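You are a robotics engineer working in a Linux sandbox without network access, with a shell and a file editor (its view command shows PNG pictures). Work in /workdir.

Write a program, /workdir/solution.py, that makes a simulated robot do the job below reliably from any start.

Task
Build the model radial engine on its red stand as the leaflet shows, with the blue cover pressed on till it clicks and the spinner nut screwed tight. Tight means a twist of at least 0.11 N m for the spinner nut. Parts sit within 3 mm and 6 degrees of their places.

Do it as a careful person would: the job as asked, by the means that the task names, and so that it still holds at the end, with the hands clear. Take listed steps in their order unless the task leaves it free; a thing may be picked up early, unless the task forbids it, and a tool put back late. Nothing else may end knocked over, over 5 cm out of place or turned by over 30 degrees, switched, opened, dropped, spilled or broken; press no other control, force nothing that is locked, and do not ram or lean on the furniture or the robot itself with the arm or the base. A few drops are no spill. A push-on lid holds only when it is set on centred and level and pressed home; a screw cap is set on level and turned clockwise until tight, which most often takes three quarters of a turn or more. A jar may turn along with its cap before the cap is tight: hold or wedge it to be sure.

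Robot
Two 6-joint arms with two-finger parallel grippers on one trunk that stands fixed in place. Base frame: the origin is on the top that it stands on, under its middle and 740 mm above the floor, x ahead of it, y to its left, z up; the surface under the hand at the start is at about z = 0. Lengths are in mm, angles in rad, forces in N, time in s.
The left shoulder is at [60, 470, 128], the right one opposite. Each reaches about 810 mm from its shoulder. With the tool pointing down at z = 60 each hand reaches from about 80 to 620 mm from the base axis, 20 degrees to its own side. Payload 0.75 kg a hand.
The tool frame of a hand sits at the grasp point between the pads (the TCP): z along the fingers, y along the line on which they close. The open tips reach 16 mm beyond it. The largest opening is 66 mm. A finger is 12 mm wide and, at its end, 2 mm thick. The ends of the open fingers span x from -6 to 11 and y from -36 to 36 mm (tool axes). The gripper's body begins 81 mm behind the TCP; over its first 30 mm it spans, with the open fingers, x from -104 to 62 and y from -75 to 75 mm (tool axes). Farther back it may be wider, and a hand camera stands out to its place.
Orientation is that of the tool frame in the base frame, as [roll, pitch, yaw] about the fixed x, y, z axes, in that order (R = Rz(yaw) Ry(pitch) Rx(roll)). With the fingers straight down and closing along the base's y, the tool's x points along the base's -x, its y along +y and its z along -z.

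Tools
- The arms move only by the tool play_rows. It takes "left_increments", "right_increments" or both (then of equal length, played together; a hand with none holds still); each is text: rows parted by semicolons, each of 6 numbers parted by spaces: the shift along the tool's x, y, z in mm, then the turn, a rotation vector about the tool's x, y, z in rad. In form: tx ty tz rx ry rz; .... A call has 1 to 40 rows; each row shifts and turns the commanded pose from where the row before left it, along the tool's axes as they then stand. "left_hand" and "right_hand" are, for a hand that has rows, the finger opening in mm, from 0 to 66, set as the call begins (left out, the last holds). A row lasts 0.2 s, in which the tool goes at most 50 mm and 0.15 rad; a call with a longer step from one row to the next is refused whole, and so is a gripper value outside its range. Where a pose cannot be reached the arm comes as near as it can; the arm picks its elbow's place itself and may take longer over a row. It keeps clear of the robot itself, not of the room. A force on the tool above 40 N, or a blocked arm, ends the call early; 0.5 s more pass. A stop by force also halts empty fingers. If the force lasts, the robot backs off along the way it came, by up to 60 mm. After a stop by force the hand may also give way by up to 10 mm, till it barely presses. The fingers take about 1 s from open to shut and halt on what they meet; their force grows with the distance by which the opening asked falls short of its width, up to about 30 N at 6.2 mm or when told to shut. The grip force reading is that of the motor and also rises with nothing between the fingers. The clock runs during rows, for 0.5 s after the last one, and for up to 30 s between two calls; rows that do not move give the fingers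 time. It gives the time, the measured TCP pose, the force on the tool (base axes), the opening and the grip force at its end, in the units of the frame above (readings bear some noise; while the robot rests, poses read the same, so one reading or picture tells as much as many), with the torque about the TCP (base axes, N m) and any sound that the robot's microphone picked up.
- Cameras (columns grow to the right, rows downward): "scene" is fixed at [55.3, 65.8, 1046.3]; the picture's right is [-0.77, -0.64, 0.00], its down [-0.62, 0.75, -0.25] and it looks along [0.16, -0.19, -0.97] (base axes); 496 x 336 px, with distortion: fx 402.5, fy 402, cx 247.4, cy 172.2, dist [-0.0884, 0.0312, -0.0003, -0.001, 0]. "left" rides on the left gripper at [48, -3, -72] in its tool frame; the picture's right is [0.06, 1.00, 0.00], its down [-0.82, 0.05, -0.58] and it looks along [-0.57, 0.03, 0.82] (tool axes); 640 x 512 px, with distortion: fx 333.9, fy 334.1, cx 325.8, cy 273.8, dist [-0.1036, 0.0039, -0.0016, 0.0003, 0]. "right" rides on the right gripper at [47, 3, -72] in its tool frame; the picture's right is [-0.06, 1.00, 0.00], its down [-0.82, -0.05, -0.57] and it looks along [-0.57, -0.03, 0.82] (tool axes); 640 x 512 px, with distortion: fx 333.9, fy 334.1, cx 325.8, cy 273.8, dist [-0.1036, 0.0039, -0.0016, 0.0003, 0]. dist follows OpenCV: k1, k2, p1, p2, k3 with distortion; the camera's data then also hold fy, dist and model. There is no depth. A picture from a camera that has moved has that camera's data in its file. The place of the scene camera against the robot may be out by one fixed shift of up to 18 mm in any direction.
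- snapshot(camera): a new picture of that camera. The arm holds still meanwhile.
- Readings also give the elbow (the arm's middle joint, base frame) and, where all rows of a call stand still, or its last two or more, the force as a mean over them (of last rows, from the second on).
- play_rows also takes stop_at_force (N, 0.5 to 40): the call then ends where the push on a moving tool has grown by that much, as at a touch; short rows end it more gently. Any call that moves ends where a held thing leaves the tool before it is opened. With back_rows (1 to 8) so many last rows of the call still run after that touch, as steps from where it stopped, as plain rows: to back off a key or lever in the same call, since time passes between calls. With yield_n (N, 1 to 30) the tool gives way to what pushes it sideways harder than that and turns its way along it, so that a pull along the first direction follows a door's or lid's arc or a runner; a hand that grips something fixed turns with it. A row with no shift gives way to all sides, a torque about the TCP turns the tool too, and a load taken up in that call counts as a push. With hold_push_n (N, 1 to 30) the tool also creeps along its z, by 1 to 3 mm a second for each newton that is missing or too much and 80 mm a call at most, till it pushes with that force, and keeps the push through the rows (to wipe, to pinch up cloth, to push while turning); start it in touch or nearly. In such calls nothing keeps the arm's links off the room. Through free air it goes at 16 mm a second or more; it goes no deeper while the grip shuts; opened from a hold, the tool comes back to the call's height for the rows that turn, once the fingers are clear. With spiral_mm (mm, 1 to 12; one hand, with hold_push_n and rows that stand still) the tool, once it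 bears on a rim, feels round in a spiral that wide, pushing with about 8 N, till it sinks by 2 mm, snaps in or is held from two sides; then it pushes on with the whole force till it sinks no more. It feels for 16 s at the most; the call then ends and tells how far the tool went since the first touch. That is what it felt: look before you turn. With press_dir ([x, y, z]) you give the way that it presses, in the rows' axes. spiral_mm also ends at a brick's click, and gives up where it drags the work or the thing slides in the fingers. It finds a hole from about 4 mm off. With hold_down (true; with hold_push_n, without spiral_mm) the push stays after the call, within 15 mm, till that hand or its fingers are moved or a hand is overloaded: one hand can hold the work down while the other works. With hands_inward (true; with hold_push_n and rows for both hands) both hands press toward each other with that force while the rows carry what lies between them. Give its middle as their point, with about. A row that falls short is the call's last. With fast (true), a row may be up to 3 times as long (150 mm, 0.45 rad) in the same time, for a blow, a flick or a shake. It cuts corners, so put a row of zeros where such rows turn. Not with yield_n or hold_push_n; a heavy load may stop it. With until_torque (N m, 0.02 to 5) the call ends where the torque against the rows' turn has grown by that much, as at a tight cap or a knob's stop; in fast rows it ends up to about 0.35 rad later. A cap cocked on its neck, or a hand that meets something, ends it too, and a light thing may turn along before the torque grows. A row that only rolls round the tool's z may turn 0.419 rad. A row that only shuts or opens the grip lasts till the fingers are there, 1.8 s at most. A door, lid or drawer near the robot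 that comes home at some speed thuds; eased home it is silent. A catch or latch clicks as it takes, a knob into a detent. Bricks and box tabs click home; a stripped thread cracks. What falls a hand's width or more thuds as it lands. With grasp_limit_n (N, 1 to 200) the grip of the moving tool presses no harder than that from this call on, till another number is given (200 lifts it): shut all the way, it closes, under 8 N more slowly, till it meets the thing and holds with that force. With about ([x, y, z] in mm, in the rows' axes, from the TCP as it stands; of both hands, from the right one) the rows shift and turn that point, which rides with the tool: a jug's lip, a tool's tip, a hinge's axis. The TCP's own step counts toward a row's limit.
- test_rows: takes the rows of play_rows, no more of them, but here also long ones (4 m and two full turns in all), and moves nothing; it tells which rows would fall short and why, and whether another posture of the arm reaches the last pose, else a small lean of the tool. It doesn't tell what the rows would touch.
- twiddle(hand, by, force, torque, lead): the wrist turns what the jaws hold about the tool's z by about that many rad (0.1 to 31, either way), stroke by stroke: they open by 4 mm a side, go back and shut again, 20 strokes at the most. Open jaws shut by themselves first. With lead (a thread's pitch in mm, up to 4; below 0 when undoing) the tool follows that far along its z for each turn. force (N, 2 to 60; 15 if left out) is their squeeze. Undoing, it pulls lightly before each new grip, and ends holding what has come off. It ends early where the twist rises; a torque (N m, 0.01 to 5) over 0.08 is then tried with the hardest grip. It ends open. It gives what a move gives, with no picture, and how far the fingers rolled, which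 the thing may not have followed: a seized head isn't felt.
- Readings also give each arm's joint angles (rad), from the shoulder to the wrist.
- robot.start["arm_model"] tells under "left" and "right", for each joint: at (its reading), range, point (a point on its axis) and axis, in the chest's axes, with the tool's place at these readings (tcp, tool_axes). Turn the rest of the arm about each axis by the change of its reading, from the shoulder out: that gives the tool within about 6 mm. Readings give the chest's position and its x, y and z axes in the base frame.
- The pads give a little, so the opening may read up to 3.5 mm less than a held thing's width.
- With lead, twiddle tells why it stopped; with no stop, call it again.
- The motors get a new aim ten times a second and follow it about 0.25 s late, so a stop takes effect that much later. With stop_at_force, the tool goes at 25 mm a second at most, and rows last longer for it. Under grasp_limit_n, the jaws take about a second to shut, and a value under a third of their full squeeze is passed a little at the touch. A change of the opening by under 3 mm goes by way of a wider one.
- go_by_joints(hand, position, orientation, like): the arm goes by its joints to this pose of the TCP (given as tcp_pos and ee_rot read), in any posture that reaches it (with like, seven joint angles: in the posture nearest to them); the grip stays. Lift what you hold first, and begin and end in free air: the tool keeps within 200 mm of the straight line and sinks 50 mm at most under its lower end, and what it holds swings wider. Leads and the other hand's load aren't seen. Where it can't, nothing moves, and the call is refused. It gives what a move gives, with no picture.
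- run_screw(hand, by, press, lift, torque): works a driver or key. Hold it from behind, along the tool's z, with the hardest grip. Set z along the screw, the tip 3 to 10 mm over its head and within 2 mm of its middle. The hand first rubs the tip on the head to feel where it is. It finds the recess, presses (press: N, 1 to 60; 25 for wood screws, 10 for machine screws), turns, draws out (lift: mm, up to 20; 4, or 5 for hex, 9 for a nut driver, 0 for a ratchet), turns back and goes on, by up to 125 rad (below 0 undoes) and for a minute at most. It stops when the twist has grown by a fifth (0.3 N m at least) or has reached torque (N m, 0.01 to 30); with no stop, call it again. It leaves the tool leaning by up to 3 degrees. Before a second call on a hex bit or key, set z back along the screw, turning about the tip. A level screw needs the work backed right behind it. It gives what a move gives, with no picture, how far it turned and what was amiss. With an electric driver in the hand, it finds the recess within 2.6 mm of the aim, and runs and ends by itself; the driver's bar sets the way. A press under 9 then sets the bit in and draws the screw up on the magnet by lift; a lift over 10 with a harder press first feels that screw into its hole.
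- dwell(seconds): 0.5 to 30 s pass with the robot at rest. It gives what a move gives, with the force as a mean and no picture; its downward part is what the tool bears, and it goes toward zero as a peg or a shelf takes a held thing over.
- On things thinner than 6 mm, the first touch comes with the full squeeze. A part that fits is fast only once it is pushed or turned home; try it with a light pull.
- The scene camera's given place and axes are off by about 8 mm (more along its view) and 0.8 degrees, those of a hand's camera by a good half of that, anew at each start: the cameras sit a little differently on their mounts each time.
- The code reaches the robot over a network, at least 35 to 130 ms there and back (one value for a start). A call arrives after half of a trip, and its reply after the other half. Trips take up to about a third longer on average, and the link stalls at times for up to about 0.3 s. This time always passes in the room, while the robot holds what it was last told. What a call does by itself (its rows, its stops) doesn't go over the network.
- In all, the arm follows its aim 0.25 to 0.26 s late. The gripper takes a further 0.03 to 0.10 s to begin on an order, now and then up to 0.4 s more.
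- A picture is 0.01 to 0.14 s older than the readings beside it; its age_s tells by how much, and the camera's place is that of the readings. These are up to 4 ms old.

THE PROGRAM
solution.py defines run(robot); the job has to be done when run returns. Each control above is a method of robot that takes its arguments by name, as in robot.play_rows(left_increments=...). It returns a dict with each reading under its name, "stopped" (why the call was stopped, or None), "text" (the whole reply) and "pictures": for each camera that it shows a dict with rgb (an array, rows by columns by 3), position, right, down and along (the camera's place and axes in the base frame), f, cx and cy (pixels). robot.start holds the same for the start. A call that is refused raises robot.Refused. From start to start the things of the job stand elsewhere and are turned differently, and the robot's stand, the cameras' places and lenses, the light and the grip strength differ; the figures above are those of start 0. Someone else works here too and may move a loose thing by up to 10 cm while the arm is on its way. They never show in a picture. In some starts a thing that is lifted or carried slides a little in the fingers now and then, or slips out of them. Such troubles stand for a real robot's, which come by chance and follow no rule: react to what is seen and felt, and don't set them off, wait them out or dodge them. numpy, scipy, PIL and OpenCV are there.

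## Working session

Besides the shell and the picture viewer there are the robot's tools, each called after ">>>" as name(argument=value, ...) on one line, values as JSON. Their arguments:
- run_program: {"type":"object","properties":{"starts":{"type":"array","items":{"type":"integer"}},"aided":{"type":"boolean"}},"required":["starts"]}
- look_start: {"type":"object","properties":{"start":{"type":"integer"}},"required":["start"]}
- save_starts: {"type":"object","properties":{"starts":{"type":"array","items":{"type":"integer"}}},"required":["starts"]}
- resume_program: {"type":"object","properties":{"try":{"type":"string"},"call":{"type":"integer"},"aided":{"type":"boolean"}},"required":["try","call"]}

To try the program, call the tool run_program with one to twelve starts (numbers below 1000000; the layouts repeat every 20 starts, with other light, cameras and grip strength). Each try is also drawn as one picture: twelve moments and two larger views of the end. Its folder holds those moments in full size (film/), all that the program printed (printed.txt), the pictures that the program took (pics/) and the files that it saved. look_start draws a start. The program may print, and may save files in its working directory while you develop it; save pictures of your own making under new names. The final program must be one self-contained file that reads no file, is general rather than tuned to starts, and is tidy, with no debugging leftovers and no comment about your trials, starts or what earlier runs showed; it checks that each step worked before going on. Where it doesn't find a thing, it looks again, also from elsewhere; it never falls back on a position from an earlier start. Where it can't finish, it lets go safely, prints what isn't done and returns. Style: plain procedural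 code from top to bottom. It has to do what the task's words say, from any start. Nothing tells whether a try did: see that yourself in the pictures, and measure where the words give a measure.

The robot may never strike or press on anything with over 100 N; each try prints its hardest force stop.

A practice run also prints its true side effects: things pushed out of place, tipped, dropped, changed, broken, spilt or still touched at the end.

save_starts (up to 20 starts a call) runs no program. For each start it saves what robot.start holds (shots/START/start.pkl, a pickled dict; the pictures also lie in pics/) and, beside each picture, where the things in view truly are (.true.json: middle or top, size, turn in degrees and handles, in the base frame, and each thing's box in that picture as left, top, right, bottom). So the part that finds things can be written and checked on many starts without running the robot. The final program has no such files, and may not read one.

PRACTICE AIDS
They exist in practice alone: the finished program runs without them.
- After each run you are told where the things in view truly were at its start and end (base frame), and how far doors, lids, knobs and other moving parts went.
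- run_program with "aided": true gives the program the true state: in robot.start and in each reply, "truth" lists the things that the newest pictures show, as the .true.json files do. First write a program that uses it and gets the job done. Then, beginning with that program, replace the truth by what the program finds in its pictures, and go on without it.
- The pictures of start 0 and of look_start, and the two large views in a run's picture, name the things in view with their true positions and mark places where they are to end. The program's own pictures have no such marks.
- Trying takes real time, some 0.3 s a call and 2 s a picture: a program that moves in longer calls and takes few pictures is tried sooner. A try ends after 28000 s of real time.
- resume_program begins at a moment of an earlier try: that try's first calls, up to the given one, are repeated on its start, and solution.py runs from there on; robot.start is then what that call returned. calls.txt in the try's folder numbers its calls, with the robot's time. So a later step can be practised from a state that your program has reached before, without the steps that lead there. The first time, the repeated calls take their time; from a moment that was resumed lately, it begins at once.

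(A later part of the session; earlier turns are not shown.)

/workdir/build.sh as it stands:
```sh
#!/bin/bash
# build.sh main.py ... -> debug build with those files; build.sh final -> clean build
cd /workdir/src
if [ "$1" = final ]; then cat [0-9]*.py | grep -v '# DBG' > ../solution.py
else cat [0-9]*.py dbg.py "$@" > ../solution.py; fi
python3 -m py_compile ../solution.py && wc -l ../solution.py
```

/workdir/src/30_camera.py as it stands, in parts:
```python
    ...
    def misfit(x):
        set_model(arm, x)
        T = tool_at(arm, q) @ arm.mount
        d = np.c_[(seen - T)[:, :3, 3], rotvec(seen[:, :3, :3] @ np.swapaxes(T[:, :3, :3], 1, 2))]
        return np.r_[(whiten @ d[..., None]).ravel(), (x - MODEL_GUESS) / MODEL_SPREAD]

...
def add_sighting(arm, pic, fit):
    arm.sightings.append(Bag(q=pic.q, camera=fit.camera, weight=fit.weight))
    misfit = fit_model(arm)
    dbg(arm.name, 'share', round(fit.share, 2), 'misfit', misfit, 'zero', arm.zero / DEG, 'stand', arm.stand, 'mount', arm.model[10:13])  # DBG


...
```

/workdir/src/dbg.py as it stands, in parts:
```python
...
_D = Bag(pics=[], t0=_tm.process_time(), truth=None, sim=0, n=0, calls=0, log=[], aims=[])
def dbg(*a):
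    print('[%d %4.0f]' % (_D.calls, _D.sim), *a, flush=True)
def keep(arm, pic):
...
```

>>> run_program(starts=[20,23], aided=true)

```text
start 20: the program ran to its end; ended at 204 s after 115 calls; force stops 0; side effects: none; picture: runs/010_start20/film.png
truly, at the start (base frame, mm): exhaust ring middle [401.0, -246.0, 23.0], turned -90.0 degrees; finned cylinder middle [384.0, 72.0, 25.0], turned 124.0 degrees; finned cylinder middle [424.0, 163.0, 25.0], turned -12.0 degrees; finned cylinder middle [346.0, 150.0, 25.0], turned 77.0 degrees; finned cylinder middle [173.0, 22.0, 14.0], turned -78.0 degrees; finned cylinder middle [456.0, 100.0, 25.0], turned 46.0 degrees; finned cylinder middle [299.0, 50.0, 25.0], turned -177.0 degrees; finned cylinder middle [166.0, -124.0, 12.0], turned -90.0 degrees; ignition ring middle [289.0, -282.0, 23.0], turned -90.0 degrees; gear housing middle [194.0, -344.0, 15.0], turned 57.0 degrees; wooden propeller middle [185.0, 220.0, 12.0], turned -87.0 degrees; hub spacer middle [223.0, -178.0, 22.0], turned -90.0 degrees; blue cover middle [293.0, -186.0, 28.0], turned -90.0 degrees; spinner nut middle [223.0, -234.0, 30.0], turned -90.0 degrees; crankcase middle [373.0, -50.0, 73.0], turned -90.0 degrees; engine project board middle [335.0, -50.0, 13.0], turned -90.0 degrees
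truly, at the end (base frame, mm): exhaust ring middle [401.0, -246.0, 23.0], turned -90.0 degrees; finned cylinder middle [384.0, 72.0, 25.0], turned 124.0 degrees; finned cylinder middle [424.0, 163.0, 25.0], turned -12.0 degrees; finned cylinder middle [346.0, 150.0, 25.0], turned 77.0 degrees; finned cylinder middle [173.0, 22.0, 14.0], turned -78.0 degrees; finned cylinder middle [456.0, 100.0, 25.0], turned 46.0 degrees; finned cylinder middle [299.0, 50.0, 25.0], turned -177.0 degrees; finned cylinder middle [166.0, -124.0, 12.0], turned -90.0 degrees; ignition ring middle [289.0, -282.0, 23.0], turned -90.0 degrees; gear housing middle [194.0, -344.0, 15.0], turned 57.0 degrees; wooden propeller middle [185.0, 220.0, 12.0], turned -87.0 degrees; hub spacer middle [223.0, -178.0, 22.0], turned -90.0 degrees; blue cover middle [293.0, -186.0, 28.0], turned -90.0 degrees; spinner nut middle [223.0, -234.0, 30.0], turned -90.0 degrees; red tape gun middle [369.0, -606.0, 29.0], turned 10.0 degrees; crankcase middle [373.0, -50.0, 73.0], turned -90.0 degrees
t share 0.83 misfit [0.64 0.79 1.18 0.8  0.59 0.41 0.5  0.94 0.42 0.82 0.67 0.58 0.73 0.73 0.32 0.48] zero [-0.32 -0.08 -0.06  1.22  1.06  0.7 ] stand [368.58 -46.96   0.25] mount [-1.86 -1.06  2.81]
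[94  168]    grid [-0.03 -0.05 -0.23] [-0.04  0.06  0.  ] 0.96
[94  168] right share 0.96 misfit [0.66 0.8  1.18 0.82 0.57 0.43 0.48 0.91 0.43 0.83 0.66 0.57 0.72 0.71 0.33 0.49 0.35] zero [-0.32 -0.08 -0.06  1.22  1.06  0.7 ] stand [368.58 -46.96   0.25] mount [-1.87 -1.07  2.8 ]
[96  173]    grid [0.45 0.39 0.08] [0.03 0.03 0.05] 0.87
[96  173] right share 0.87 misfit [0.65 0.81 1.16 0.89 0.59 0.42 0.48 0.92 0.42 0.83 0.66 0.52 0.73 0.74 0.31 0.48 0.36 0.56] zero [-0.32 -0.09 -0.05  1.22  1.06  0.7 ] stand [368.56 -47.03   0.22] mount [-1.89 -1.13  2.84]
[98  177]    grid [-0.03 -0.47 -0.29] [0.05 0.02 0.05] 0.92
[98  177] right share 0.92 misfit [0.65 0.81 1.21 0.88 0.6  0.43 0.51 0.92 0.4  0.81 0.66 0.51 0.73 0.72 0.32 0.47 0.36 0.55 0.53] zero [-0.32 -0.09 -0.05  1.22  1.06  0.69] stand [368.57 -47.     0.18] mount [-1.93 -1.14  2.91]
[100  180]    grid [ 0.13  0.1  -0.12] [0.02 0.07 0.01] 0.9
[100  180] right share 0.9 misfit [0.65 0.83 1.24 0.88 0.61 0.43 0.52 0.93 0.39 0.8  0.65 0.51 0.72 0.71 0.3  0.45 0.38 0.55 0.53 0.34] zero [-0.33 -0.09 -0.05  1.22  1.06  0.69] stand [368.58 -47.01   0.19] mount [-1.93 -1.14  2.91]
[102  187]    grid [ 1.4   0.43 -0.62] [-0.01  0.25  0.02] 0.9
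[102  187] right share 0.9 misfit [0.66 0.92 1.48 0.85 0.64 0.42 0.38 0.87 0.48 0.83 0.59 0.58 0.75 0.75 0.29 0.47 0.4  0.54 0.58 0.33 1.35] zero [-0.33 -0.05 -0.07  1.23  1.08  0.68] stand [368.49 -47.06   0.27] mount [-1.74 -1.15  2.83]
[104  193]    grid [0.37 0.28 0.34] [ 0.09 -0.04  0.04] 0.93
[104  193] right share 0.93 misfit [0.65 0.91 1.42 0.88 0.65 0.41 0.43 0.88 0.46 0.84 0.62 0.56 0.76 0.77 0.28 0.47 0.42 0.48 0.55 0.34 1.43 0.63] zero [-0.33 -0.06 -0.06  1.23  1.08  0.68] stand [368.49 -47.07   0.19] mount [-1.8  -1.17  2.92]
[106  195]    grid [0.54 0.09 0.05] [0.04 0.01 0.01] 0.93
[106  195] right share 0.93 misfit [0.65 0.92 1.42 0.89 0.66 0.42 0.46 0.89 0.45 0.83 0.62 0.56 0.76 0.78 0.27 0.46 0.43 0.46 0.54 0.33 1.44 0.59 0.52] zero [-0.33 -0.06 -0.07  1.23  1.08  0.68] stand [368.49 -47.07   0.16] mount [-1.83 -1.18  2.97]
[108  197]    grid [0.51 0.11 0.13] [ 0.01  0.04 -0.  ] 0.92
[110  198]    grid [0.52 0.1  0.06] [0.04 0.02 0.01] 0.92
[112  200]    grid [ 0.43  0.05 -0.03] [0.05 0.01 0.01] 0.91
[114  201]    grid [0.52 0.2  0.05] [0.02 0.03 0.01] 0.92

start 23: the program ran to its end; ended at 203 s after 118 calls; force stops 0; side effects: none; picture: runs/010_start23/film.png
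truly, at the start (base frame, mm): exhaust ring middle [401.0, -196.0, 23.0], turned -90.0 degrees; finned cylinder middle [435.0, 140.0, 25.0], turned -15.0 degrees; finned cylinder middle [458.0, 333.0, 14.0], turned -86.0 degrees; finned cylinder middle [378.0, 246.0, 26.0], turned -134.0 degrees; finned cylinder middle [509.0, 267.0, 14.0], turned 12.0 degrees; finned cylinder middle [177.0, -31.0, 14.0], turned -100.0 degrees; finned cylinder middle [308.0, 168.0, 27.0], turned -35.0 degrees; finned cylinder middle [259.0, 310.0, 14.0], turned -123.0 degrees; ignition ring middle [289.0, -232.0, 23.0], turned -90.0 degrees; gear housing middle [161.0, -203.0, 9.0], turned 51.0 degrees; wooden propeller middle [188.0, 165.0, 13.0], turned -91.0 degrees; hub spacer middle [223.0, -128.0, 22.0], turned -90.0 degrees; blue cover middle [293.0, -136.0, 28.0], turned -90.0 degrees; spinner nut middle [223.0, -184.0, 30.0], turned -90.0 degrees; crankcase middle [373.0, 0.0, 73.0], turned -90.0 degrees; engine project board middle [335.0, 0.0, 13.0], turned -90.0 degrees
truly, at the end (base frame, mm): exhaust ring middle [401.0, -196.0, 23.0], turned -90.0 degrees; finned cylinder middle [435.0, 140.0, 25.0], turned -15.0 degrees; finned cylinder middle [458.0, 333.0, 14.0], turned -86.0 degrees; finned cylinder middle [378.0, 246.0, 26.0], turned -134.0 degrees; finned cylinder middle [509.0, 267.0, 14.0], turned 12.0 degrees; finned cylinder middle [177.0, -31.0, 14.0], turned -100.0 degrees; finned cylinder middle [308.0, 168.0, 27.0], turned -35.0 degrees; finned cylinder middle [259.0, 310.0, 14.0], turned -123.0 degrees; ignition ring middle [289.0, -232.0, 23.0], turned -90.0 degrees; gear housing middle [161.0, -203.0, 9.0], turned 51.0 degrees; wooden propeller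 middle [188.0, 165.0, 13.0], turned -91.0 degrees; hub spacer middle [223.0, -128.0, 22.0], turned -90.0 degrees; blue cover middle [293.0, -136.0, 28.0], turned -90.0 degrees; spinner nut middle [223.0, -184.0, 30.0], turned -90.0 degrees; red tape gun middle [369.0, -556.0, 29.0], turned 10.0 degrees; crankcase middle [373.0, 0.0, 73.0], turned -90.0 degrees
1.63  0.71 -0.59 -5.06 -1.4   1.21] stand [381.55  -2.63   0.31] mount [ 2.72 -2.19 -3.93]
[97  167]    grid [-0.06  0.13 -0.09] [ 0.09 -0.15 -0.02] 0.99
[97  167] right share 0.99 misfit [1.62 1.08 2.05 0.78 1.16 2.   0.95 0.99 2.32 1.16 1.45 0.97 1.18 0.9  0.96 1.71 2.02 0.95 0.63] zero [ 1.64  0.71 -0.59 -5.07 -1.41  1.23] stand [381.53  -2.61   0.34] mount [ 2.73 -2.17 -3.94]
[99  170]    grid [ 0.26 -0.44 -0.67] [-0.13 -0.13 -0.05] 0.96
[99  170] right share 0.96 misfit [1.67 1.07 2.1  0.84 1.19 1.96 0.98 1.06 2.38 1.11 1.4  1.   1.23 0.88 0.91 1.65 1.94 0.91 0.7  1.12] zero [ 1.64  0.72 -0.6  -5.07 -1.39  1.23] stand [381.52  -2.59   0.34] mount [ 2.7  -2.16 -3.88]
[101  174]    grid [-1.06  0.33 -0.03] [ 0.07 -0.3  -0.1 ] 0.97
[101  174] right share 0.97 misfit [1.47 1.13 2.15 0.73 1.16 2.08 0.98 1.05 2.44 1.15 1.43 0.91 1.31 0.85 0.94 1.68 2.03 0.87 0.6  1.2  1.43] zero [ 1.62  0.68 -0.57 -5.09 -1.41  1.22] stand [381.65  -2.83   0.36] mount [ 2.79 -2.13 -3.77]
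[103  176]    grid [-0.34  0.03  0.17] [ 0.01 -0.16 -0.09] 0.96
[103  176] right share 0.96 misfit [1.42 1.15 2.16 0.71 1.17 2.1  0.97 1.06 2.44 1.18 1.46 0.89 1.33 0.82 0.94 1.68 2.06 0.86 0.54 1.23 1.33 0.77] zero [ 1.62  0.68 -0.56 -5.09 -1.42  1.22] stand [381.68  -2.88   0.34] mount [ 2.81 -2.12 -3.75]
[105  181]    grid [0.08 0.62 0.45] [-0.16 -0.13  0.03] 0.96
[105  181] right share 0.96 misfit [1.36 1.17 2.17 0.72 1.14 2.19 0.96 1.02 2.46 1.1  1.47 0.86 1.34 0.83 0.96 1.71 2.12 0.89 0.53 1.27 1.29 0.77 1.02] zero [ 1.61  0.67 -0.57 -5.11 -1.41  1.21] stand [381.77  -2.96   0.31] mount [ 2.85 -2.16 -3.68]
[107  185]    grid [ 0.14  0.56 -0.18] [-0.12 -0.1  -0.  ] 0.99
[107  185] right share 0.99 misfit [1.37 1.16 2.22 0.71 1.11 2.23 0.99 1.04 2.52 1.09 1.41 0.82 1.35 0.84 0.95 1.71 2.13 0.87 0.57 1.23 1.29 0.79 0.99 0.8 ] zero [ 1.6   0.67 -0.55 -5.11 -1.42  1.2 ] stand [381.79  -3.04   0.28] mount [ 2.82 -2.18 -3.67]
[109  193]    grid [-0.05  0.57  0.35] [-0.08 -0.19 -0.03] 0.99
[109  193] right share 0.99 misfit [1.27 1.2  2.24 0.69 1.1  2.34 0.97 1.07 2.5  1.09 1.44 0.78 1.37 0.83 0.98 1.74 2.19 0.89 0.5  1.3  1.18 0.73 0.9  0.82 0.91] zero [ 1.6   0.66 -0.55 -5.12 -1.42  1.2 ] stand [381.83  -3.12   0.27] mount [ 2.87 -2.15 -3.62]
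[111  194]    grid [-0.16  0.32  0.39] [-0.02 -0.17 -0.04] 0.98
[113  196]    grid [-0.21  0.34  0.38] [-0.03 -0.18 -0.04] 0.98
[115  197]    grid [-0.22  0.34  0.45] [-0.04 -0.18 -0.04] 0.99
[117  198]    grid [0.03 0.36 0.38] [-0.02 -0.16 -0.04] 0.98
```

```bash
cd /workdir; python3 - <<'E'
s=open('src/dbg.py').read()
s=s.replace("print('[%d %4.0f]' % (_D.calls, _D.sim), *a, flush=True)","print('[%d %4.0f]' % (_D.calls, _D.sim), *a, file=open('dbg.txt', 'a'))")
open('src/dbg.py','w').write(s)
s=open('src/30_camera.py').read()
s=s.replace("'misfit', misfit,","'misfit', misfit[-1].round(1), misfit.mean().round(1),")
open('src/30_camera.py','w').write(s)
E
./build.sh ../dev/x4.py; grep -v "grid \[" runs/010_start23/printed.txt | cut -c1-40,150-260 | head -40; grep -c . runs/010_start2*/calls.txt; grep -h "pictures\|TROUBLE\|no view\|no way\|no sight\|CUT" runs/010_start2*/printed.txt; ./py kk.py 010_start23 5 0.5 $(ls runs/010_start23/k | head -25 | sed 's/.pkl//')
```

```text
983 ../solution.py
[4    8] stand [20.  0.  0.] 0.63 0.24
[4    8] left share 0.98 misfit [0.02] z
[6   12] stand [10.  0.  0.] 0.89 0.24
[6   12] left share 0.98 misfit [0.08 0.
[8   16] stand [0. 0. 0.] 0.72 0.24
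[8   16] left share 0.96 misfit [0.39 0.
[10   19] left share 0.91 misfit [0.9  05 ]
[12   23] left share 0.96 misfit [1.02 06  0.35]
[14   27] left share 0.95 misfit [0.81 1  1.82  0.44]
[16   31] left share 0.96 misfit [0.92 1-6.67  2.17  0.62]
[16   31] left pictures 7
[18   34] left share 0.96 misfit [0.93 1unt [-6.86  2.01  0.99]
[20   36] left share 0.9 misfit [1.02 1.] mount [-6.97  1.95  1.29]
[22   39] left share 0.96 misfit [1.05 1 -0.62] mount [-6.94  2.    1.39]
[24   42] left share 0.75 misfit [1.06 11.1   -0.78] mount [-6.98  1.97  1.57]
[26   44] left share 0.95 misfit [1.11 193  -1.05  -0.8 ] mount [-7.03  2.03  1.57]
[28   46] left share 0.91 misfit [1.11 1[374.97  -1.2   -1.03] mount [-7.07  2.04  1.82]
[30   49] left share 0.98 misfit [1.14 1tand [375.06  -1.29  -1.12] mount [-7.07  2.15  1.91]
[32   51] left share 0.88 misfit [1.16 196] stand [375.05  -1.34  -1.17] mount [-7.03  2.17  1.94]
[34   54] left share 0.97 misfit [1.09 18  2.93] stand [375.01  -1.3   -1.35] mount [-6.99  2.13  1.85]
[36   58] left share 0.89 misfit [0.98 1 -0.91  2.9 ] stand [375.02  -1.3   -1.53] mount [-6.94  2.1   1.95]
[38   60] left share 0.94 misfit [0.97 1 0.49 -0.92  2.9 ] stand [375.05  -1.29  -1.66] mount [-6.91  2.15  2.04]
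[40   64] left share 0.95 misfit [0.92 10.06  0.48 -0.95  2.9 ] stand [375.05  -1.16  -1.77] mount [-6.86  2.19  2.06]
[42   68] left share 0.97 misfit [0.9  1.1   0.06  0.49 -0.97  2.88] stand [375.07  -1.23  -1.89] mount [-6.86  2.18  2.13]
[44   69] left share 0.86 misfit [0.89 118  0.12  0.06  0.5  -0.99  2.86] stand [375.1   -1.3   -2.04] mount [-6.86  2.17  2.2 ]
[46   76] left share 0.98 misfit [0.89 1 [-0.19  0.14  0.05  0.51 -0.99  2.86] stand [375.14  -1.35  -2.05] mount [-6.86  2.2   2.19]
[48   84] left share 0.95 misfit [0.85 1 zero [-0.18  0.15  0.04  0.52 -0.99  2.86] stand [375.2   -1.34  -2.07] mount [-6.88  2.2   2.25]
[50   91] left share 0.94 misfit [0.86 10.82] zero [-0.18  0.14  0.08  0.52 -1.02  2.86] stand [375.12  -1.25  -2.12] mount [-6.85  2.2   2.21]
[61  104] stand [30.  0.  0.] 0.63 0.21
[61  104] right share 0.98 misfit [0.02]
[63  109] stand [10.  0.  0.] 0.85 0.25
[63  109] right share 0.97 misfit [0.13 
[65  113] stand [0. 0. 0.] 0.63 0.26
[65  113] right share 0.97 misfit [1.02 
[67  117] right share 0.92 misfit [1.19 .59]
[69  119] right share 0.9 misfit [1.17 11 -3.4 ]
[71  124] right share 0.96 misfit [1.35 3 -2.24 -3.12]
[73  129] right share 0.93 misfit [1.3  [ 2.46 -2.22 -3.35]
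[75  133] right share 0.99 misfit [1.19 ount [ 2.67 -2.31 -3.46]
[75  133] right pictures 8
runs/010_start20/calls.txt:115
runs/010_start23/calls.txt:118
[16   30] left pictures 7
[72  133] right pictures 6
[16   31] left pictures 7
[75  133] right pictures 8
```

View /workdir/v/a.png

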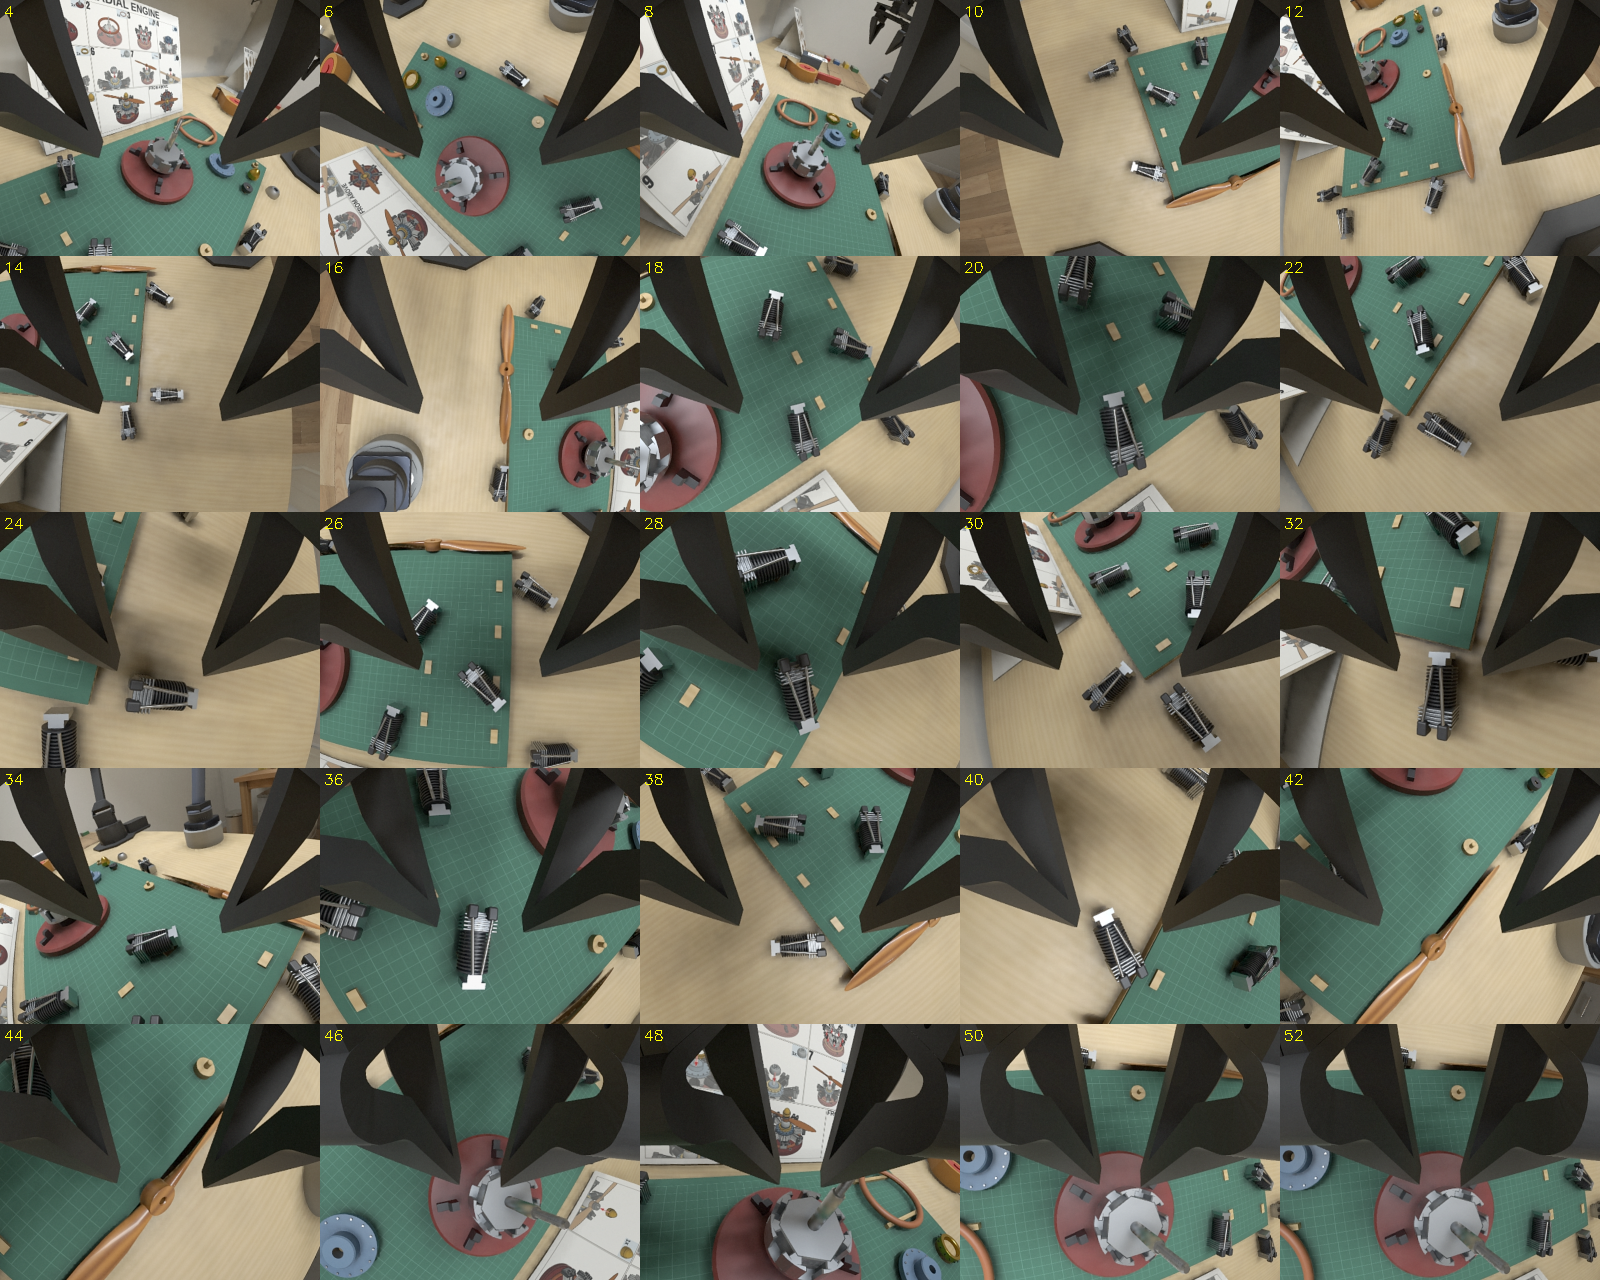

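>>> run_program(starts=[21,22,24,25,29,32,33,35,36,38], aided=true)

```text
start 21: the program ran to its end; ended at 199 s after 115 calls; force stops 0; side effects: none; picture: runs/011_start21/film.png
truly, at the start (base frame, mm): exhaust ring middle [401.0, -146.0, 23.0], turned -90.0 degrees; finned cylinder middle [154.0, 258.0, 14.0], turned -74.0 degrees; finned cylinder middle [372.0, 245.0, 26.0], turned 99.0 degrees; finned cylinder middle [172.0, 193.0, 18.0], turned -162.0 degrees; finned cylinder middle [240.0, 368.0, 14.0], turned -131.0 degrees; finned cylinder middle [462.0, 203.0, 25.0], turned -70.0 degrees; finned cylinder middle [372.0, 177.0, 25.0], turned 165.0 degrees; finned cylinder middle [472.0, 352.0, 14.0], turned -40.0 degrees; ignition ring middle [289.0, -182.0, 23.0], turned -90.0 degrees; gear housing middle [170.0, 45.0, 9.0], turned 40.0 degrees; wooden propeller middle [159.0, -127.0, 6.0], turned -87.0 degrees; hub spacer middle [223.0, -78.0, 22.0], turned -90.0 degrees; blue cover middle [293.0, -86.0, 28.0], turned -90.0 degrees; spinner nut middle [223.0, -134.0, 30.0], turned -90.0 degrees; crankcase middle [373.0, 50.0, 73.0], turned -90.0 degrees; engine project board middle [335.0, 50.0, 13.0], turned -90.0 degrees
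truly, at the end (base frame, mm): exhaust ring middle [401.0, -146.0, 23.0], turned -90.0 degrees; finned cylinder middle [154.0, 258.0, 14.0], turned -74.0 degrees; finned cylinder middle [372.0, 245.0, 26.0], turned 99.0 degrees; finned cylinder middle [172.0, 193.0, 18.0], turned -162.0 degrees; finned cylinder middle [240.0, 368.0, 14.0], turned -131.0 degrees; finned cylinder middle [462.0, 203.0, 25.0], turned -70.0 degrees; finned cylinder middle [372.0, 177.0, 25.0], turned 165.0 degrees; finned cylinder middle [472.0, 352.0, 14.0], turned -40.0 degrees; ignition ring middle [289.0, -182.0, 23.0], turned -90.0 degrees; gear housing middle [170.0, 45.0, 9.0], turned 40.0 degrees; wooden propeller middle [159.0, -127.0, 6.0], turned -87.0 degrees; hub spacer middle [223.0, -78.0, 22.0], turned -90.0 degrees; blue cover middle [293.0, -86.0, 28.0], turned -90.0 degrees; spinner nut middle [223.0, -134.0, 30.0], turned -90.0 degrees; red tape gun middle [369.0, -506.0, 29.0], turned 10.0 degrees; crankcase middle [373.0, 50.0, 73.0], turned -90.0 degrees

start 22: the program ran to its end; ended at 205 s after 119 calls; force stops 0; side effects: none; picture: runs/011_start22/film.png
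truly, at the start (base frame, mm): exhaust ring middle [401.0, -146.0, 23.0], turned -90.0 degrees; finned cylinder middle [185.0, 297.0, 21.0], turned -148.0 degrees; finned cylinder middle [361.0, 196.0, 25.0], turned -97.0 degrees; finned cylinder middle [156.0, 56.0, 14.0], turned 104.0 degrees; finned cylinder middle [153.0, 148.0, 14.0], turned -90.0 degrees; finned cylinder middle [498.0, 351.0, 14.0], turned -63.0 degrees; finned cylinder middle [255.0, 376.0, 14.0], turned -26.0 degrees; finned cylinder middle [396.0, 317.0, 25.0], turned -88.0 degrees; ignition ring middle [289.0, -182.0, 23.0], turned -90.0 degrees; gear housing middle [167.0, -45.0, 9.0], turned 172.0 degrees; wooden propeller middle [231.0, 98.0, 24.0], turned -90.0 degrees; hub spacer middle [223.0, -78.0, 22.0], turned -90.0 degrees; blue cover middle [192.0, -260.0, 16.0], turned -96.0 degrees; spinner nut middle [223.0, -134.0, 30.0], turned -90.0 degrees; crankcase middle [373.0, 50.0, 73.0], turned -90.0 degrees; engine project board middle [335.0, 50.0, 13.0], turned -90.0 degrees
truly, at the end (base frame, mm): exhaust ring middle [401.0, -146.0, 23.0], turned -90.0 degrees; finned cylinder middle [185.0, 297.0, 21.0], turned -148.0 degrees; finned cylinder middle [361.0, 196.0, 25.0], turned -97.0 degrees; finned cylinder middle [156.0, 56.0, 14.0], turned 104.0 degrees; finned cylinder middle [153.0, 148.0, 14.0], turned -90.0 degrees; finned cylinder middle [255.0, 376.0, 14.0], turned -26.0 degrees; finned cylinder middle [396.0, 317.0, 25.0], turned -88.0 degrees; ignition ring middle [289.0, -182.0, 23.0], turned -90.0 degrees; gear housing middle [167.0, -45.0, 9.0], turned 172.0 degrees; wooden propeller middle [231.0, 98.0, 24.0], turned -90.0 degrees; hub spacer middle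 [223.0, -78.0, 22.0], turned -90.0 degrees; blue cover middle [192.0, -260.0, 16.0], turned -96.0 degrees; spinner nut middle [223.0, -134.0, 30.0], turned -90.0 degrees; red tape gun middle [369.0, -506.0, 29.0], turned 10.0 degrees; crankcase middle [373.0, 50.0, 73.0], turned -90.0 degrees; engine project board middle [335.0, 50.0, 13.0], turned -90.0 degrees

start 24: the program ran to its end; ended at 230 s after 120 calls; force stops 0; side effects: none; picture: runs/011_start24/film.png
truly, at the start (base frame, mm): exhaust ring middle [351.0, -246.0, 23.0], turned -90.0 degrees; finned cylinder middle [415.0, 181.0, 25.0], turned -115.0 degrees; finned cylinder middle [385.0, 276.0, 14.0], turned 87.0 degrees; finned cylinder middle [320.0, 180.0, 25.0], turned -84.0 degrees; finned cylinder middle [171.0, -107.0, 25.0], turned 158.0 degrees; finned cylinder middle [292.0, 113.0, 25.0], turned 165.0 degrees; finned cylinder middle [321.0, 274.0, 14.0], turned -161.0 degrees; finned cylinder middle [476.0, 211.0, 14.0], turned -93.0 degrees; ignition ring middle [239.0, -282.0, 23.0], turned -90.0 degrees; gear housing middle [99.0, -112.0, 9.0], turned 99.0 degrees; wooden propeller middle [135.0, 74.0, 12.0], turned -90.0 degrees; hub spacer middle [173.0, -178.0, 22.0], turned -90.0 degrees; blue cover middle [243.0, -186.0, 28.0], turned -90.0 degrees; spinner nut middle [173.0, -234.0, 30.0], turned -90.0 degrees; crankcase middle [323.0, -50.0, 73.0], turned -90.0 degrees; engine project board middle [285.0, -50.0, 13.0], turned -90.0 degrees
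truly, at the end (base frame, mm): exhaust ring middle [351.0, -246.0, 23.0], turned -90.0 degrees; finned cylinder middle [415.0, 181.0, 25.0], turned -115.0 degrees; finned cylinder middle [385.0, 276.0, 14.0], turned 87.0 degrees; finned cylinder middle [320.0, 180.0, 25.0], turned -84.0 degrees; finned cylinder middle [171.0, -107.0, 25.0], turned 158.0 degrees; finned cylinder middle [292.0, 113.0, 25.0], turned 165.0 degrees; finned cylinder middle [321.0, 274.0, 14.0], turned -161.0 degrees; finned cylinder middle [476.0, 211.0, 14.0], turned -93.0 degrees; ignition ring middle [239.0, -282.0, 23.0], turned -90.0 degrees; gear housing middle [99.0, -112.0, 9.0], turned 99.0 degrees; wooden propeller middle [135.0, 74.0, 12.0], turned -90.0 degrees; hub spacer middle [173.0, -178.0, 22.0], turned -90.0 degrees; blue cover middle [243.0, -186.0, 28.0], turned -90.0 degrees; spinner nut middle [173.0, -234.0, 30.0], turned -90.0 degrees; red tape gun middle [319.0, -606.0, 29.0], turned 10.0 degrees; crankcase middle [323.0, -50.0, 73.0], turned -90.0 degrees

start 25: the program ran to its end; ended at 62 s after 35 calls; force stops 0; side effects: none; picture: runs/011_start25/film.png
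truly, at the start (base frame, mm): exhaust ring middle [351.0, -196.0, 23.0], turned -90.0 degrees; finned cylinder middle [462.0, 261.0, 14.0], turned 161.0 degrees; finned cylinder middle [126.0, 264.0, 14.0], turned -105.0 degrees; finned cylinder middle [359.0, 328.0, 14.0], turned 97.0 degrees; finned cylinder middle [221.0, 313.0, 12.0], turned 177.0 degrees; finned cylinder middle [358.0, 189.0, 25.0], turned 45.0 degrees; finned cylinder middle [119.0, 154.0, 14.0], turned 116.0 degrees; finned cylinder middle [280.0, 182.0, 25.0], turned 77.0 degrees; ignition ring middle [239.0, -232.0, 23.0], turned -90.0 degrees; gear housing middle [116.0, -300.0, 9.0], turned 66.0 degrees; wooden propeller middle [181.0, 48.0, 24.0], turned -90.0 degrees; hub spacer middle [173.0, -128.0, 22.0], turned -90.0 degrees; blue cover middle [108.0, -155.0, 10.0], turned 98.0 degrees; spinner nut middle [173.0, -184.0, 30.0], turned -90.0 degrees; crankcase middle [323.0, 0.0, 73.0], turned -90.0 degrees; engine project board middle [285.0, 0.0, 13.0], turned -90.0 degrees
truly, at the end (base frame, mm): exhaust ring middle [351.0, -196.0, 23.0], turned -90.0 degrees; finned cylinder middle [462.0, 261.0, 14.0], turned 161.0 degrees; finned cylinder middle [126.0, 264.0, 14.0], turned -105.0 degrees; finned cylinder middle [359.0, 328.0, 14.0], turned 97.0 degrees; finned cylinder middle [221.0, 313.0, 12.0], turned 177.0 degrees; finned cylinder middle [358.0, 189.0, 25.0], turned 45.0 degrees; finned cylinder middle [119.0, 154.0, 14.0], turned 116.0 degrees; finned cylinder middle [280.0, 182.0, 25.0], turned 77.0 degrees; ignition ring middle [239.0, -232.0, 23.0], turned -90.0 degrees; gear housing middle [116.0, -300.0, 9.0], turned 66.0 degrees; wooden propeller middle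 [181.0, 48.0, 24.0], turned -90.0 degrees; hub spacer middle [173.0, -128.0, 22.0], turned -90.0 degrees; blue cover middle [108.0, -155.0, 10.0], turned 98.0 degrees; spinner nut middle [173.0, -184.0, 30.0], turned -90.0 degrees; red tape gun middle [319.0, -556.0, 29.0], turned 10.0 degrees; engine project board middle [285.0, 0.0, 13.0], turned -90.0 degrees

start 29: the program ran to its end; ended at 191 s after 117 calls; force stops 0; side effects: none; picture: runs/011_start29/film.png
truly, at the start (base frame, mm): exhaust ring middle [401.0, -146.0, 23.0], turned -90.0 degrees; finned cylinder middle [242.0, 364.0, 14.0], turned -106.0 degrees; finned cylinder middle [380.0, 370.0, 14.0], turned -60.0 degrees; finned cylinder middle [262.0, 117.0, 25.0], turned 84.0 degrees; finned cylinder middle [219.0, 248.0, 25.0], turned -80.0 degrees; finned cylinder middle [428.0, 165.0, 25.0], turned 88.0 degrees; finned cylinder middle [181.0, 358.0, 14.0], turned -109.0 degrees; finned cylinder middle [152.0, 239.0, 14.0], turned -88.0 degrees; ignition ring middle [289.0, -182.0, 23.0], turned -90.0 degrees; gear housing middle [259.0, -258.0, 9.0], turned -158.0 degrees; wooden propeller middle [136.0, 65.0, 6.0], turned -71.0 degrees; hub spacer middle [223.0, -78.0, 22.0], turned -90.0 degrees; blue cover middle [142.0, -168.0, 10.0], turned -167.0 degrees; spinner nut middle [223.0, -134.0, 30.0], turned -90.0 degrees; crankcase middle [373.0, 50.0, 73.0], turned -90.0 degrees; engine project board middle [335.0, 50.0, 13.0], turned -90.0 degrees
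truly, at the end (base frame, mm): exhaust ring middle [401.0, -146.0, 23.0], turned -90.0 degrees; finned cylinder middle [242.0, 364.0, 14.0], turned -106.0 degrees; finned cylinder middle [380.0, 370.0, 14.0], turned -60.0 degrees; finned cylinder middle [262.0, 117.0, 25.0], turned 84.0 degrees; finned cylinder middle [219.0, 248.0, 25.0], turned -80.0 degrees; finned cylinder middle [428.0, 165.0, 25.0], turned 88.0 degrees; finned cylinder middle [181.0, 358.0, 14.0], turned -109.0 degrees; finned cylinder middle [152.0, 239.0, 14.0], turned -88.0 degrees; ignition ring middle [289.0, -182.0, 23.0], turned -90.0 degrees; gear housing middle [259.0, -258.0, 9.0], turned -158.0 degrees; wooden propeller middle [136.0, 65.0, 6.0], turned -71.0 degrees; hub spacer middle [223.0, -78.0, 22.0], turned -90.0 degrees; blue cover middle [142.0, -168.0, 10.0], turned -167.0 degrees; spinner nut middle [223.0, -134.0, 30.0], turned -90.0 degrees; red tape gun middle [369.0, -506.0, 29.0], turned 10.0 degrees; crankcase middle [373.0, 50.0, 73.0], turned -90.0 degrees

start 32: the program ran to its end; ended at 199 s after 117 calls; force stops 0; side effects: none; picture: runs/011_start32/film.png
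truly, at the start (base frame, mm): exhaust ring middle [401.0, -196.0, 23.0], turned -90.0 degrees; finned cylinder middle [437.0, 237.0, 25.0], turned -90.0 degrees; finned cylinder middle [279.0, 208.0, 25.0], turned 162.0 degrees; finned cylinder middle [204.0, 139.0, 25.0], turned 31.0 degrees; finned cylinder middle [432.0, 125.0, 25.0], turned 97.0 degrees; finned cylinder middle [203.0, 277.0, 25.0], turned -70.0 degrees; finned cylinder middle [153.0, 70.0, 12.0], turned 61.0 degrees; finned cylinder middle [351.0, 152.0, 25.0], turned 130.0 degrees; ignition ring middle [289.0, -232.0, 23.0], turned -90.0 degrees; gear housing middle [340.0, -297.0, 9.0], turned 130.0 degrees; wooden propeller middle [427.0, 319.0, 6.0], turned -5.0 degrees; hub spacer middle [223.0, -128.0, 22.0], turned -90.0 degrees; blue cover middle [154.0, -273.0, 10.0], turned -69.0 degrees; spinner nut middle [223.0, -184.0, 30.0], turned -90.0 degrees; crankcase middle [373.0, 0.0, 73.0], turned -90.0 degrees; engine project board middle [335.0, 0.0, 13.0], turned -90.0 degrees
truly, at the end (base frame, mm): exhaust ring middle [401.0, -196.0, 23.0], turned -90.0 degrees; finned cylinder middle [437.0, 237.0, 25.0], turned -90.0 degrees; finned cylinder middle [279.0, 208.0, 25.0], turned 162.0 degrees; finned cylinder middle [204.0, 139.0, 25.0], turned 31.0 degrees; finned cylinder middle [432.0, 125.0, 25.0], turned 97.0 degrees; finned cylinder middle [203.0, 277.0, 25.0], turned -70.0 degrees; finned cylinder middle [153.0, 70.0, 12.0], turned 61.0 degrees; finned cylinder middle [351.0, 152.0, 25.0], turned 130.0 degrees; ignition ring middle [289.0, -232.0, 23.0], turned -90.0 degrees; gear housing middle [340.0, -297.0, 9.0], turned 130.0 degrees; wooden propeller middle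 [427.0, 319.0, 6.0], turned -5.0 degrees; hub spacer middle [223.0, -128.0, 22.0], turned -90.0 degrees; blue cover middle [154.0, -273.0, 10.0], turned -69.0 degrees; spinner nut middle [223.0, -184.0, 30.0], turned -90.0 degrees; red tape gun middle [369.0, -556.0, 29.0], turned 10.0 degrees; crankcase middle [373.0, 0.0, 73.0], turned -90.0 degrees

start 33: the program ran to its end; ended at 215 s after 119 calls; force stops 0; side effects: none; picture: runs/011_start33/film.png
truly, at the start (base frame, mm): exhaust ring middle [401.0, -246.0, 23.0], turned -90.0 degrees; finned cylinder middle [326.0, 166.0, 25.0], turned -174.0 degrees; finned cylinder middle [157.0, 51.0, 14.0], turned -49.0 degrees; finned cylinder middle [169.0, 126.0, 14.0], turned -10.0 degrees; finned cylinder middle [359.0, 278.0, 14.0], turned 34.0 degrees; finned cylinder middle [237.0, 245.0, 20.0], turned 129.0 degrees; finned cylinder middle [486.0, 250.0, 14.0], turned -178.0 degrees; finned cylinder middle [240.0, 51.0, 25.0], turned 123.0 degrees; ignition ring middle [289.0, -282.0, 23.0], turned -90.0 degrees; gear housing middle [231.0, -109.0, 20.0], turned 113.0 degrees; wooden propeller middle [165.0, -183.0, 6.0], turned 97.0 degrees; hub spacer middle [223.0, -178.0, 22.0], turned -90.0 degrees; blue cover middle [371.0, 96.0, 23.0], turned -76.0 degrees; spinner nut middle [223.0, -234.0, 30.0], turned -90.0 degrees; crankcase middle [373.0, -50.0, 73.0], turned -90.0 degrees; engine project board middle [335.0, -50.0, 13.0], turned -90.0 degrees
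truly, at the end (base frame, mm): exhaust ring middle [401.0, -246.0, 23.0], turned -90.0 degrees; finned cylinder middle [326.0, 166.0, 25.0], turned -174.0 degrees; finned cylinder middle [157.0, 51.0, 14.0], turned -49.0 degrees; finned cylinder middle [169.0, 126.0, 14.0], turned -10.0 degrees; finned cylinder middle [359.0, 278.0, 14.0], turned 34.0 degrees; finned cylinder middle [237.0, 245.0, 20.0], turned 129.0 degrees; finned cylinder middle [486.0, 250.0, 14.0], turned -178.0 degrees; finned cylinder middle [240.0, 51.0, 25.0], turned 123.0 degrees; ignition ring middle [289.0, -282.0, 23.0], turned -90.0 degrees; gear housing middle [231.0, -109.0, 20.0], turned 113.0 degrees; wooden propeller middle [165.0, -183.0, 6.0], turned 97.0 degrees; hub spacer middle [223.0, -178.0, 22.0], turned -90.0 degrees; blue cover middle [371.0, 96.0, 23.0], turned -76.0 degrees; spinner nut middle [223.0, -234.0, 30.0], turned -90.0 degrees; red tape gun middle [369.0, -606.0, 29.0], turned 10.0 degrees; crankcase middle [373.0, -50.0, 73.0], turned -90.0 degrees

start 35: the program ran to its end; ended at 197 s after 120 calls; force stops 0; side effects: none; picture: runs/011_start35/film.png
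truly, at the start (base frame, mm): exhaust ring middle [401.0, -146.0, 23.0], turned -90.0 degrees; finned cylinder middle [237.0, 346.0, 18.0], turned 61.0 degrees; finned cylinder middle [487.0, 353.0, 14.0], turned -156.0 degrees; finned cylinder middle [171.0, 79.0, 14.0], turned -64.0 degrees; finned cylinder middle [358.0, 369.0, 14.0], turned -161.0 degrees; finned cylinder middle [329.0, 155.0, 25.0], turned 156.0 degrees; finned cylinder middle [171.0, 165.0, 14.0], turned -109.0 degrees; finned cylinder middle [193.0, 347.0, 20.0], turned 112.0 degrees; ignition ring middle [289.0, -182.0, 23.0], turned -90.0 degrees; gear housing middle [186.0, -247.0, 9.0], turned -4.0 degrees; wooden propeller middle [231.0, 98.0, 24.0], turned -90.0 degrees; hub spacer middle [223.0, -78.0, 22.0], turned -90.0 degrees; blue cover middle [293.0, -86.0, 28.0], turned -90.0 degrees; spinner nut middle [223.0, -134.0, 30.0], turned -90.0 degrees; crankcase middle [373.0, 50.0, 73.0], turned -90.0 degrees; engine project board middle [335.0, 50.0, 13.0], turned -90.0 degrees
truly, at the end (base frame, mm): exhaust ring middle [401.0, -146.0, 23.0], turned -90.0 degrees; finned cylinder middle [237.0, 346.0, 18.0], turned 61.0 degrees; finned cylinder middle [487.0, 353.0, 14.0], turned -156.0 degrees; finned cylinder middle [171.0, 79.0, 14.0], turned -64.0 degrees; finned cylinder middle [358.0, 369.0, 14.0], turned -161.0 degrees; finned cylinder middle [329.0, 155.0, 25.0], turned 156.0 degrees; finned cylinder middle [171.0, 165.0, 14.0], turned -109.0 degrees; finned cylinder middle [209.0, 446.0, 14.0], turned 130.0 degrees; ignition ring middle [289.0, -182.0, 23.0], turned -90.0 degrees; gear housing middle [186.0, -247.0, 9.0], turned -4.0 degrees; wooden propeller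 middle [231.0, 98.0, 24.0], turned -90.0 degrees; hub spacer middle [223.0, -78.0, 22.0], turned -90.0 degrees; blue cover middle [293.0, -86.0, 28.0], turned -90.0 degrees; spinner nut middle [223.0, -134.0, 30.0], turned -90.0 degrees; red tape gun middle [369.0, -506.0, 29.0], turned 10.0 degrees; crankcase middle [373.0, 50.0, 73.0], turned -90.0 degrees

start 36: the program ran to its end; ended at 199 s after 120 calls; force stops 0; side effects: none; picture: runs/011_start36/film.png
truly, at the start (base frame, mm): exhaust ring middle [401.0, -246.0, 23.0], turned -90.0 degrees; finned cylinder middle [386.0, 264.0, 14.0], turned -34.0 degrees; finned cylinder middle [405.0, 126.0, 27.0], turned -145.0 degrees; finned cylinder middle [242.0, 194.0, 25.0], turned -2.0 degrees; finned cylinder middle [155.0, 127.0, 12.0], turned 33.0 degrees; finned cylinder middle [240.0, 259.0, 14.0], turned 27.0 degrees; finned cylinder middle [472.0, 258.0, 14.0], turned -20.0 degrees; finned cylinder middle [159.0, 7.0, 14.0], turned 107.0 degrees; ignition ring middle [289.0, -282.0, 23.0], turned -90.0 degrees; gear housing middle [155.0, -206.0, 9.0], turned 68.0 degrees; wooden propeller middle [231.0, -2.0, 24.0], turned -90.0 degrees; hub spacer middle [223.0, -178.0, 22.0], turned -90.0 degrees; blue cover middle [293.0, -186.0, 28.0], turned -90.0 degrees; spinner nut middle [223.0, -234.0, 30.0], turned -90.0 degrees; crankcase middle [373.0, -50.0, 73.0], turned -90.0 degrees; engine project board middle [335.0, -50.0, 13.0], turned -90.0 degrees
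truly, at the end (base frame, mm): exhaust ring middle [401.0, -246.0, 23.0], turned -90.0 degrees; finned cylinder middle [386.0, 264.0, 14.0], turned -34.0 degrees; finned cylinder middle [405.0, 126.0, 27.0], turned -145.0 degrees; finned cylinder middle [242.0, 194.0, 25.0], turned -2.0 degrees; finned cylinder middle [155.0, 127.0, 12.0], turned 33.0 degrees; finned cylinder middle [240.0, 259.0, 14.0], turned 27.0 degrees; finned cylinder middle [472.0, 258.0, 14.0], turned -20.0 degrees; finned cylinder middle [159.0, 7.0, 14.0], turned 107.0 degrees; ignition ring middle [289.0, -282.0, 23.0], turned -90.0 degrees; gear housing middle [155.0, -206.0, 9.0], turned 68.0 degrees; wooden propeller middle [231.0, -2.0, 24.0], turned -90.0 degrees; hub spacer middle [223.0, -178.0, 22.0], turned -90.0 degrees; blue cover middle [293.0, -186.0, 28.0], turned -90.0 degrees; spinner nut middle [223.0, -234.0, 30.0], turned -90.0 degrees; red tape gun middle [369.0, -606.0, 29.0], turned 10.0 degrees; crankcase middle [373.0, -50.0, 73.0], turned -90.0 degrees

start 38: the program ran to its end; ended at 200 s after 116 calls; force stops 0; side effects: none; picture: runs/011_start38/film.png
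truly, at the start (base frame, mm): exhaust ring middle [351.0, -196.0, 23.0], turned -90.0 degrees; finned cylinder middle [473.0, 274.0, 14.0], turned -115.0 degrees; finned cylinder middle [281.0, 240.0, 25.0], turned -55.0 degrees; finned cylinder middle [181.0, 315.0, 12.0], turned -31.0 degrees; finned cylinder middle [111.0, -19.0, 14.0], turned -99.0 degrees; finned cylinder middle [405.0, 127.0, 25.0], turned -148.0 degrees; finned cylinder middle [369.0, 303.0, 18.0], turned 122.0 degrees; finned cylinder middle [192.0, 132.0, 25.0], turned -82.0 degrees; ignition ring middle [239.0, -232.0, 23.0], turned -90.0 degrees; gear housing middle [91.0, -103.0, 9.0], turned -60.0 degrees; wooden propeller middle [98.0, 169.0, 6.0], turned -88.0 degrees; hub spacer middle [173.0, -128.0, 22.0], turned -90.0 degrees; blue cover middle [160.0, -274.0, 23.0], turned -52.0 degrees; spinner nut middle [173.0, -184.0, 30.0], turned -90.0 degrees; crankcase middle [323.0, 0.0, 73.0], turned -90.0 degrees; engine project board middle [285.0, 0.0, 13.0], turned -90.0 degrees
truly, at the end (base frame, mm): exhaust ring middle [351.0, -196.0, 23.0], turned -90.0 degrees; finned cylinder middle [473.0, 274.0, 14.0], turned -115.0 degrees; finned cylinder middle [281.0, 240.0, 25.0], turned -55.0 degrees; finned cylinder middle [181.0, 315.0, 12.0], turned -31.0 degrees; finned cylinder middle [111.0, -19.0, 14.0], turned -99.0 degrees; finned cylinder middle [405.0, 127.0, 25.0], turned -148.0 degrees; finned cylinder middle [369.0, 303.0, 18.0], turned 122.0 degrees; finned cylinder middle [192.0, 132.0, 25.0], turned -82.0 degrees; ignition ring middle [239.0, -232.0, 23.0], turned -90.0 degrees; gear housing middle [91.0, -103.0, 9.0], turned -60.0 degrees; wooden propeller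 middle [98.0, 169.0, 6.0], turned -88.0 degrees; hub spacer middle [173.0, -128.0, 22.0], turned -90.0 degrees; blue cover middle [160.0, -274.0, 23.0], turned -52.0 degrees; spinner nut middle [173.0, -184.0, 30.0], turned -90.0 degrees; red tape gun middle [319.0, -556.0, 29.0], turned 10.0 degrees; crankcase middle [323.0, 0.0, 73.0], turned -90.0 degrees
```

```bash
cd /workdir; grep -H "pictures\|TROUBLE\|no view\|no way\|no sight\|CUT" runs/011*/dbg.txt | cut -c6-120
```

```text
011_start21/dbg.txt:[14   29] left pictures 6
011_start21/dbg.txt:[76  142] right pictures 7
011_start22/dbg.txt:[16   30] left pictures 7
011_start22/dbg.txt:[79  136] right pictures 7
011_start24/dbg.txt:[17   38] left pictures 7
011_start24/dbg.txt:[75  144] right pictures 7
011_start25/dbg.txt:[16   33] left pictures 7
011_start25/dbg.txt:[31   58] CUT None [('left hand out of reach, approached as far as the arm can', "row 6 (row 6:
011_start25/dbg.txt:[33   60] CUT None [('left hand out of reach, approached as far as the arm can', "row 1 (row 1:
011_start25/dbg.txt:[35   62] CUT None [('left hand out of reach, approached as far as the arm can', "row 1 (row 1:
011_start25/dbg.txt:[35   62] TROUBLE the left arm was stopped on its way
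011_start29/dbg.txt:[16   34] left pictures 7
011_start29/dbg.txt:[78  138] right pictures 7
011_start32/dbg.txt:[16   33] left pictures 7
011_start32/dbg.txt:[78  138] right pictures 7
011_start33/dbg.txt:[18   41] left pictures 8
011_start33/dbg.txt:[79  150] right pictures 7
011_start35/dbg.txt:[16   31] left pictures 7
011_start35/dbg.txt:[43   72] CUT None [('left hand out of reach, approached as far as the arm can', "row 7 (row 7:
011_start35/dbg.txt:[80  138] right pictures 7
011_start36/dbg.txt:[16   36] left pictures 7
011_start36/dbg.txt:[76  135] right pictures 8
011_start38/dbg.txt:[16   29] left pictures 7
011_start38/dbg.txt:[73  134] right pictures 7
```

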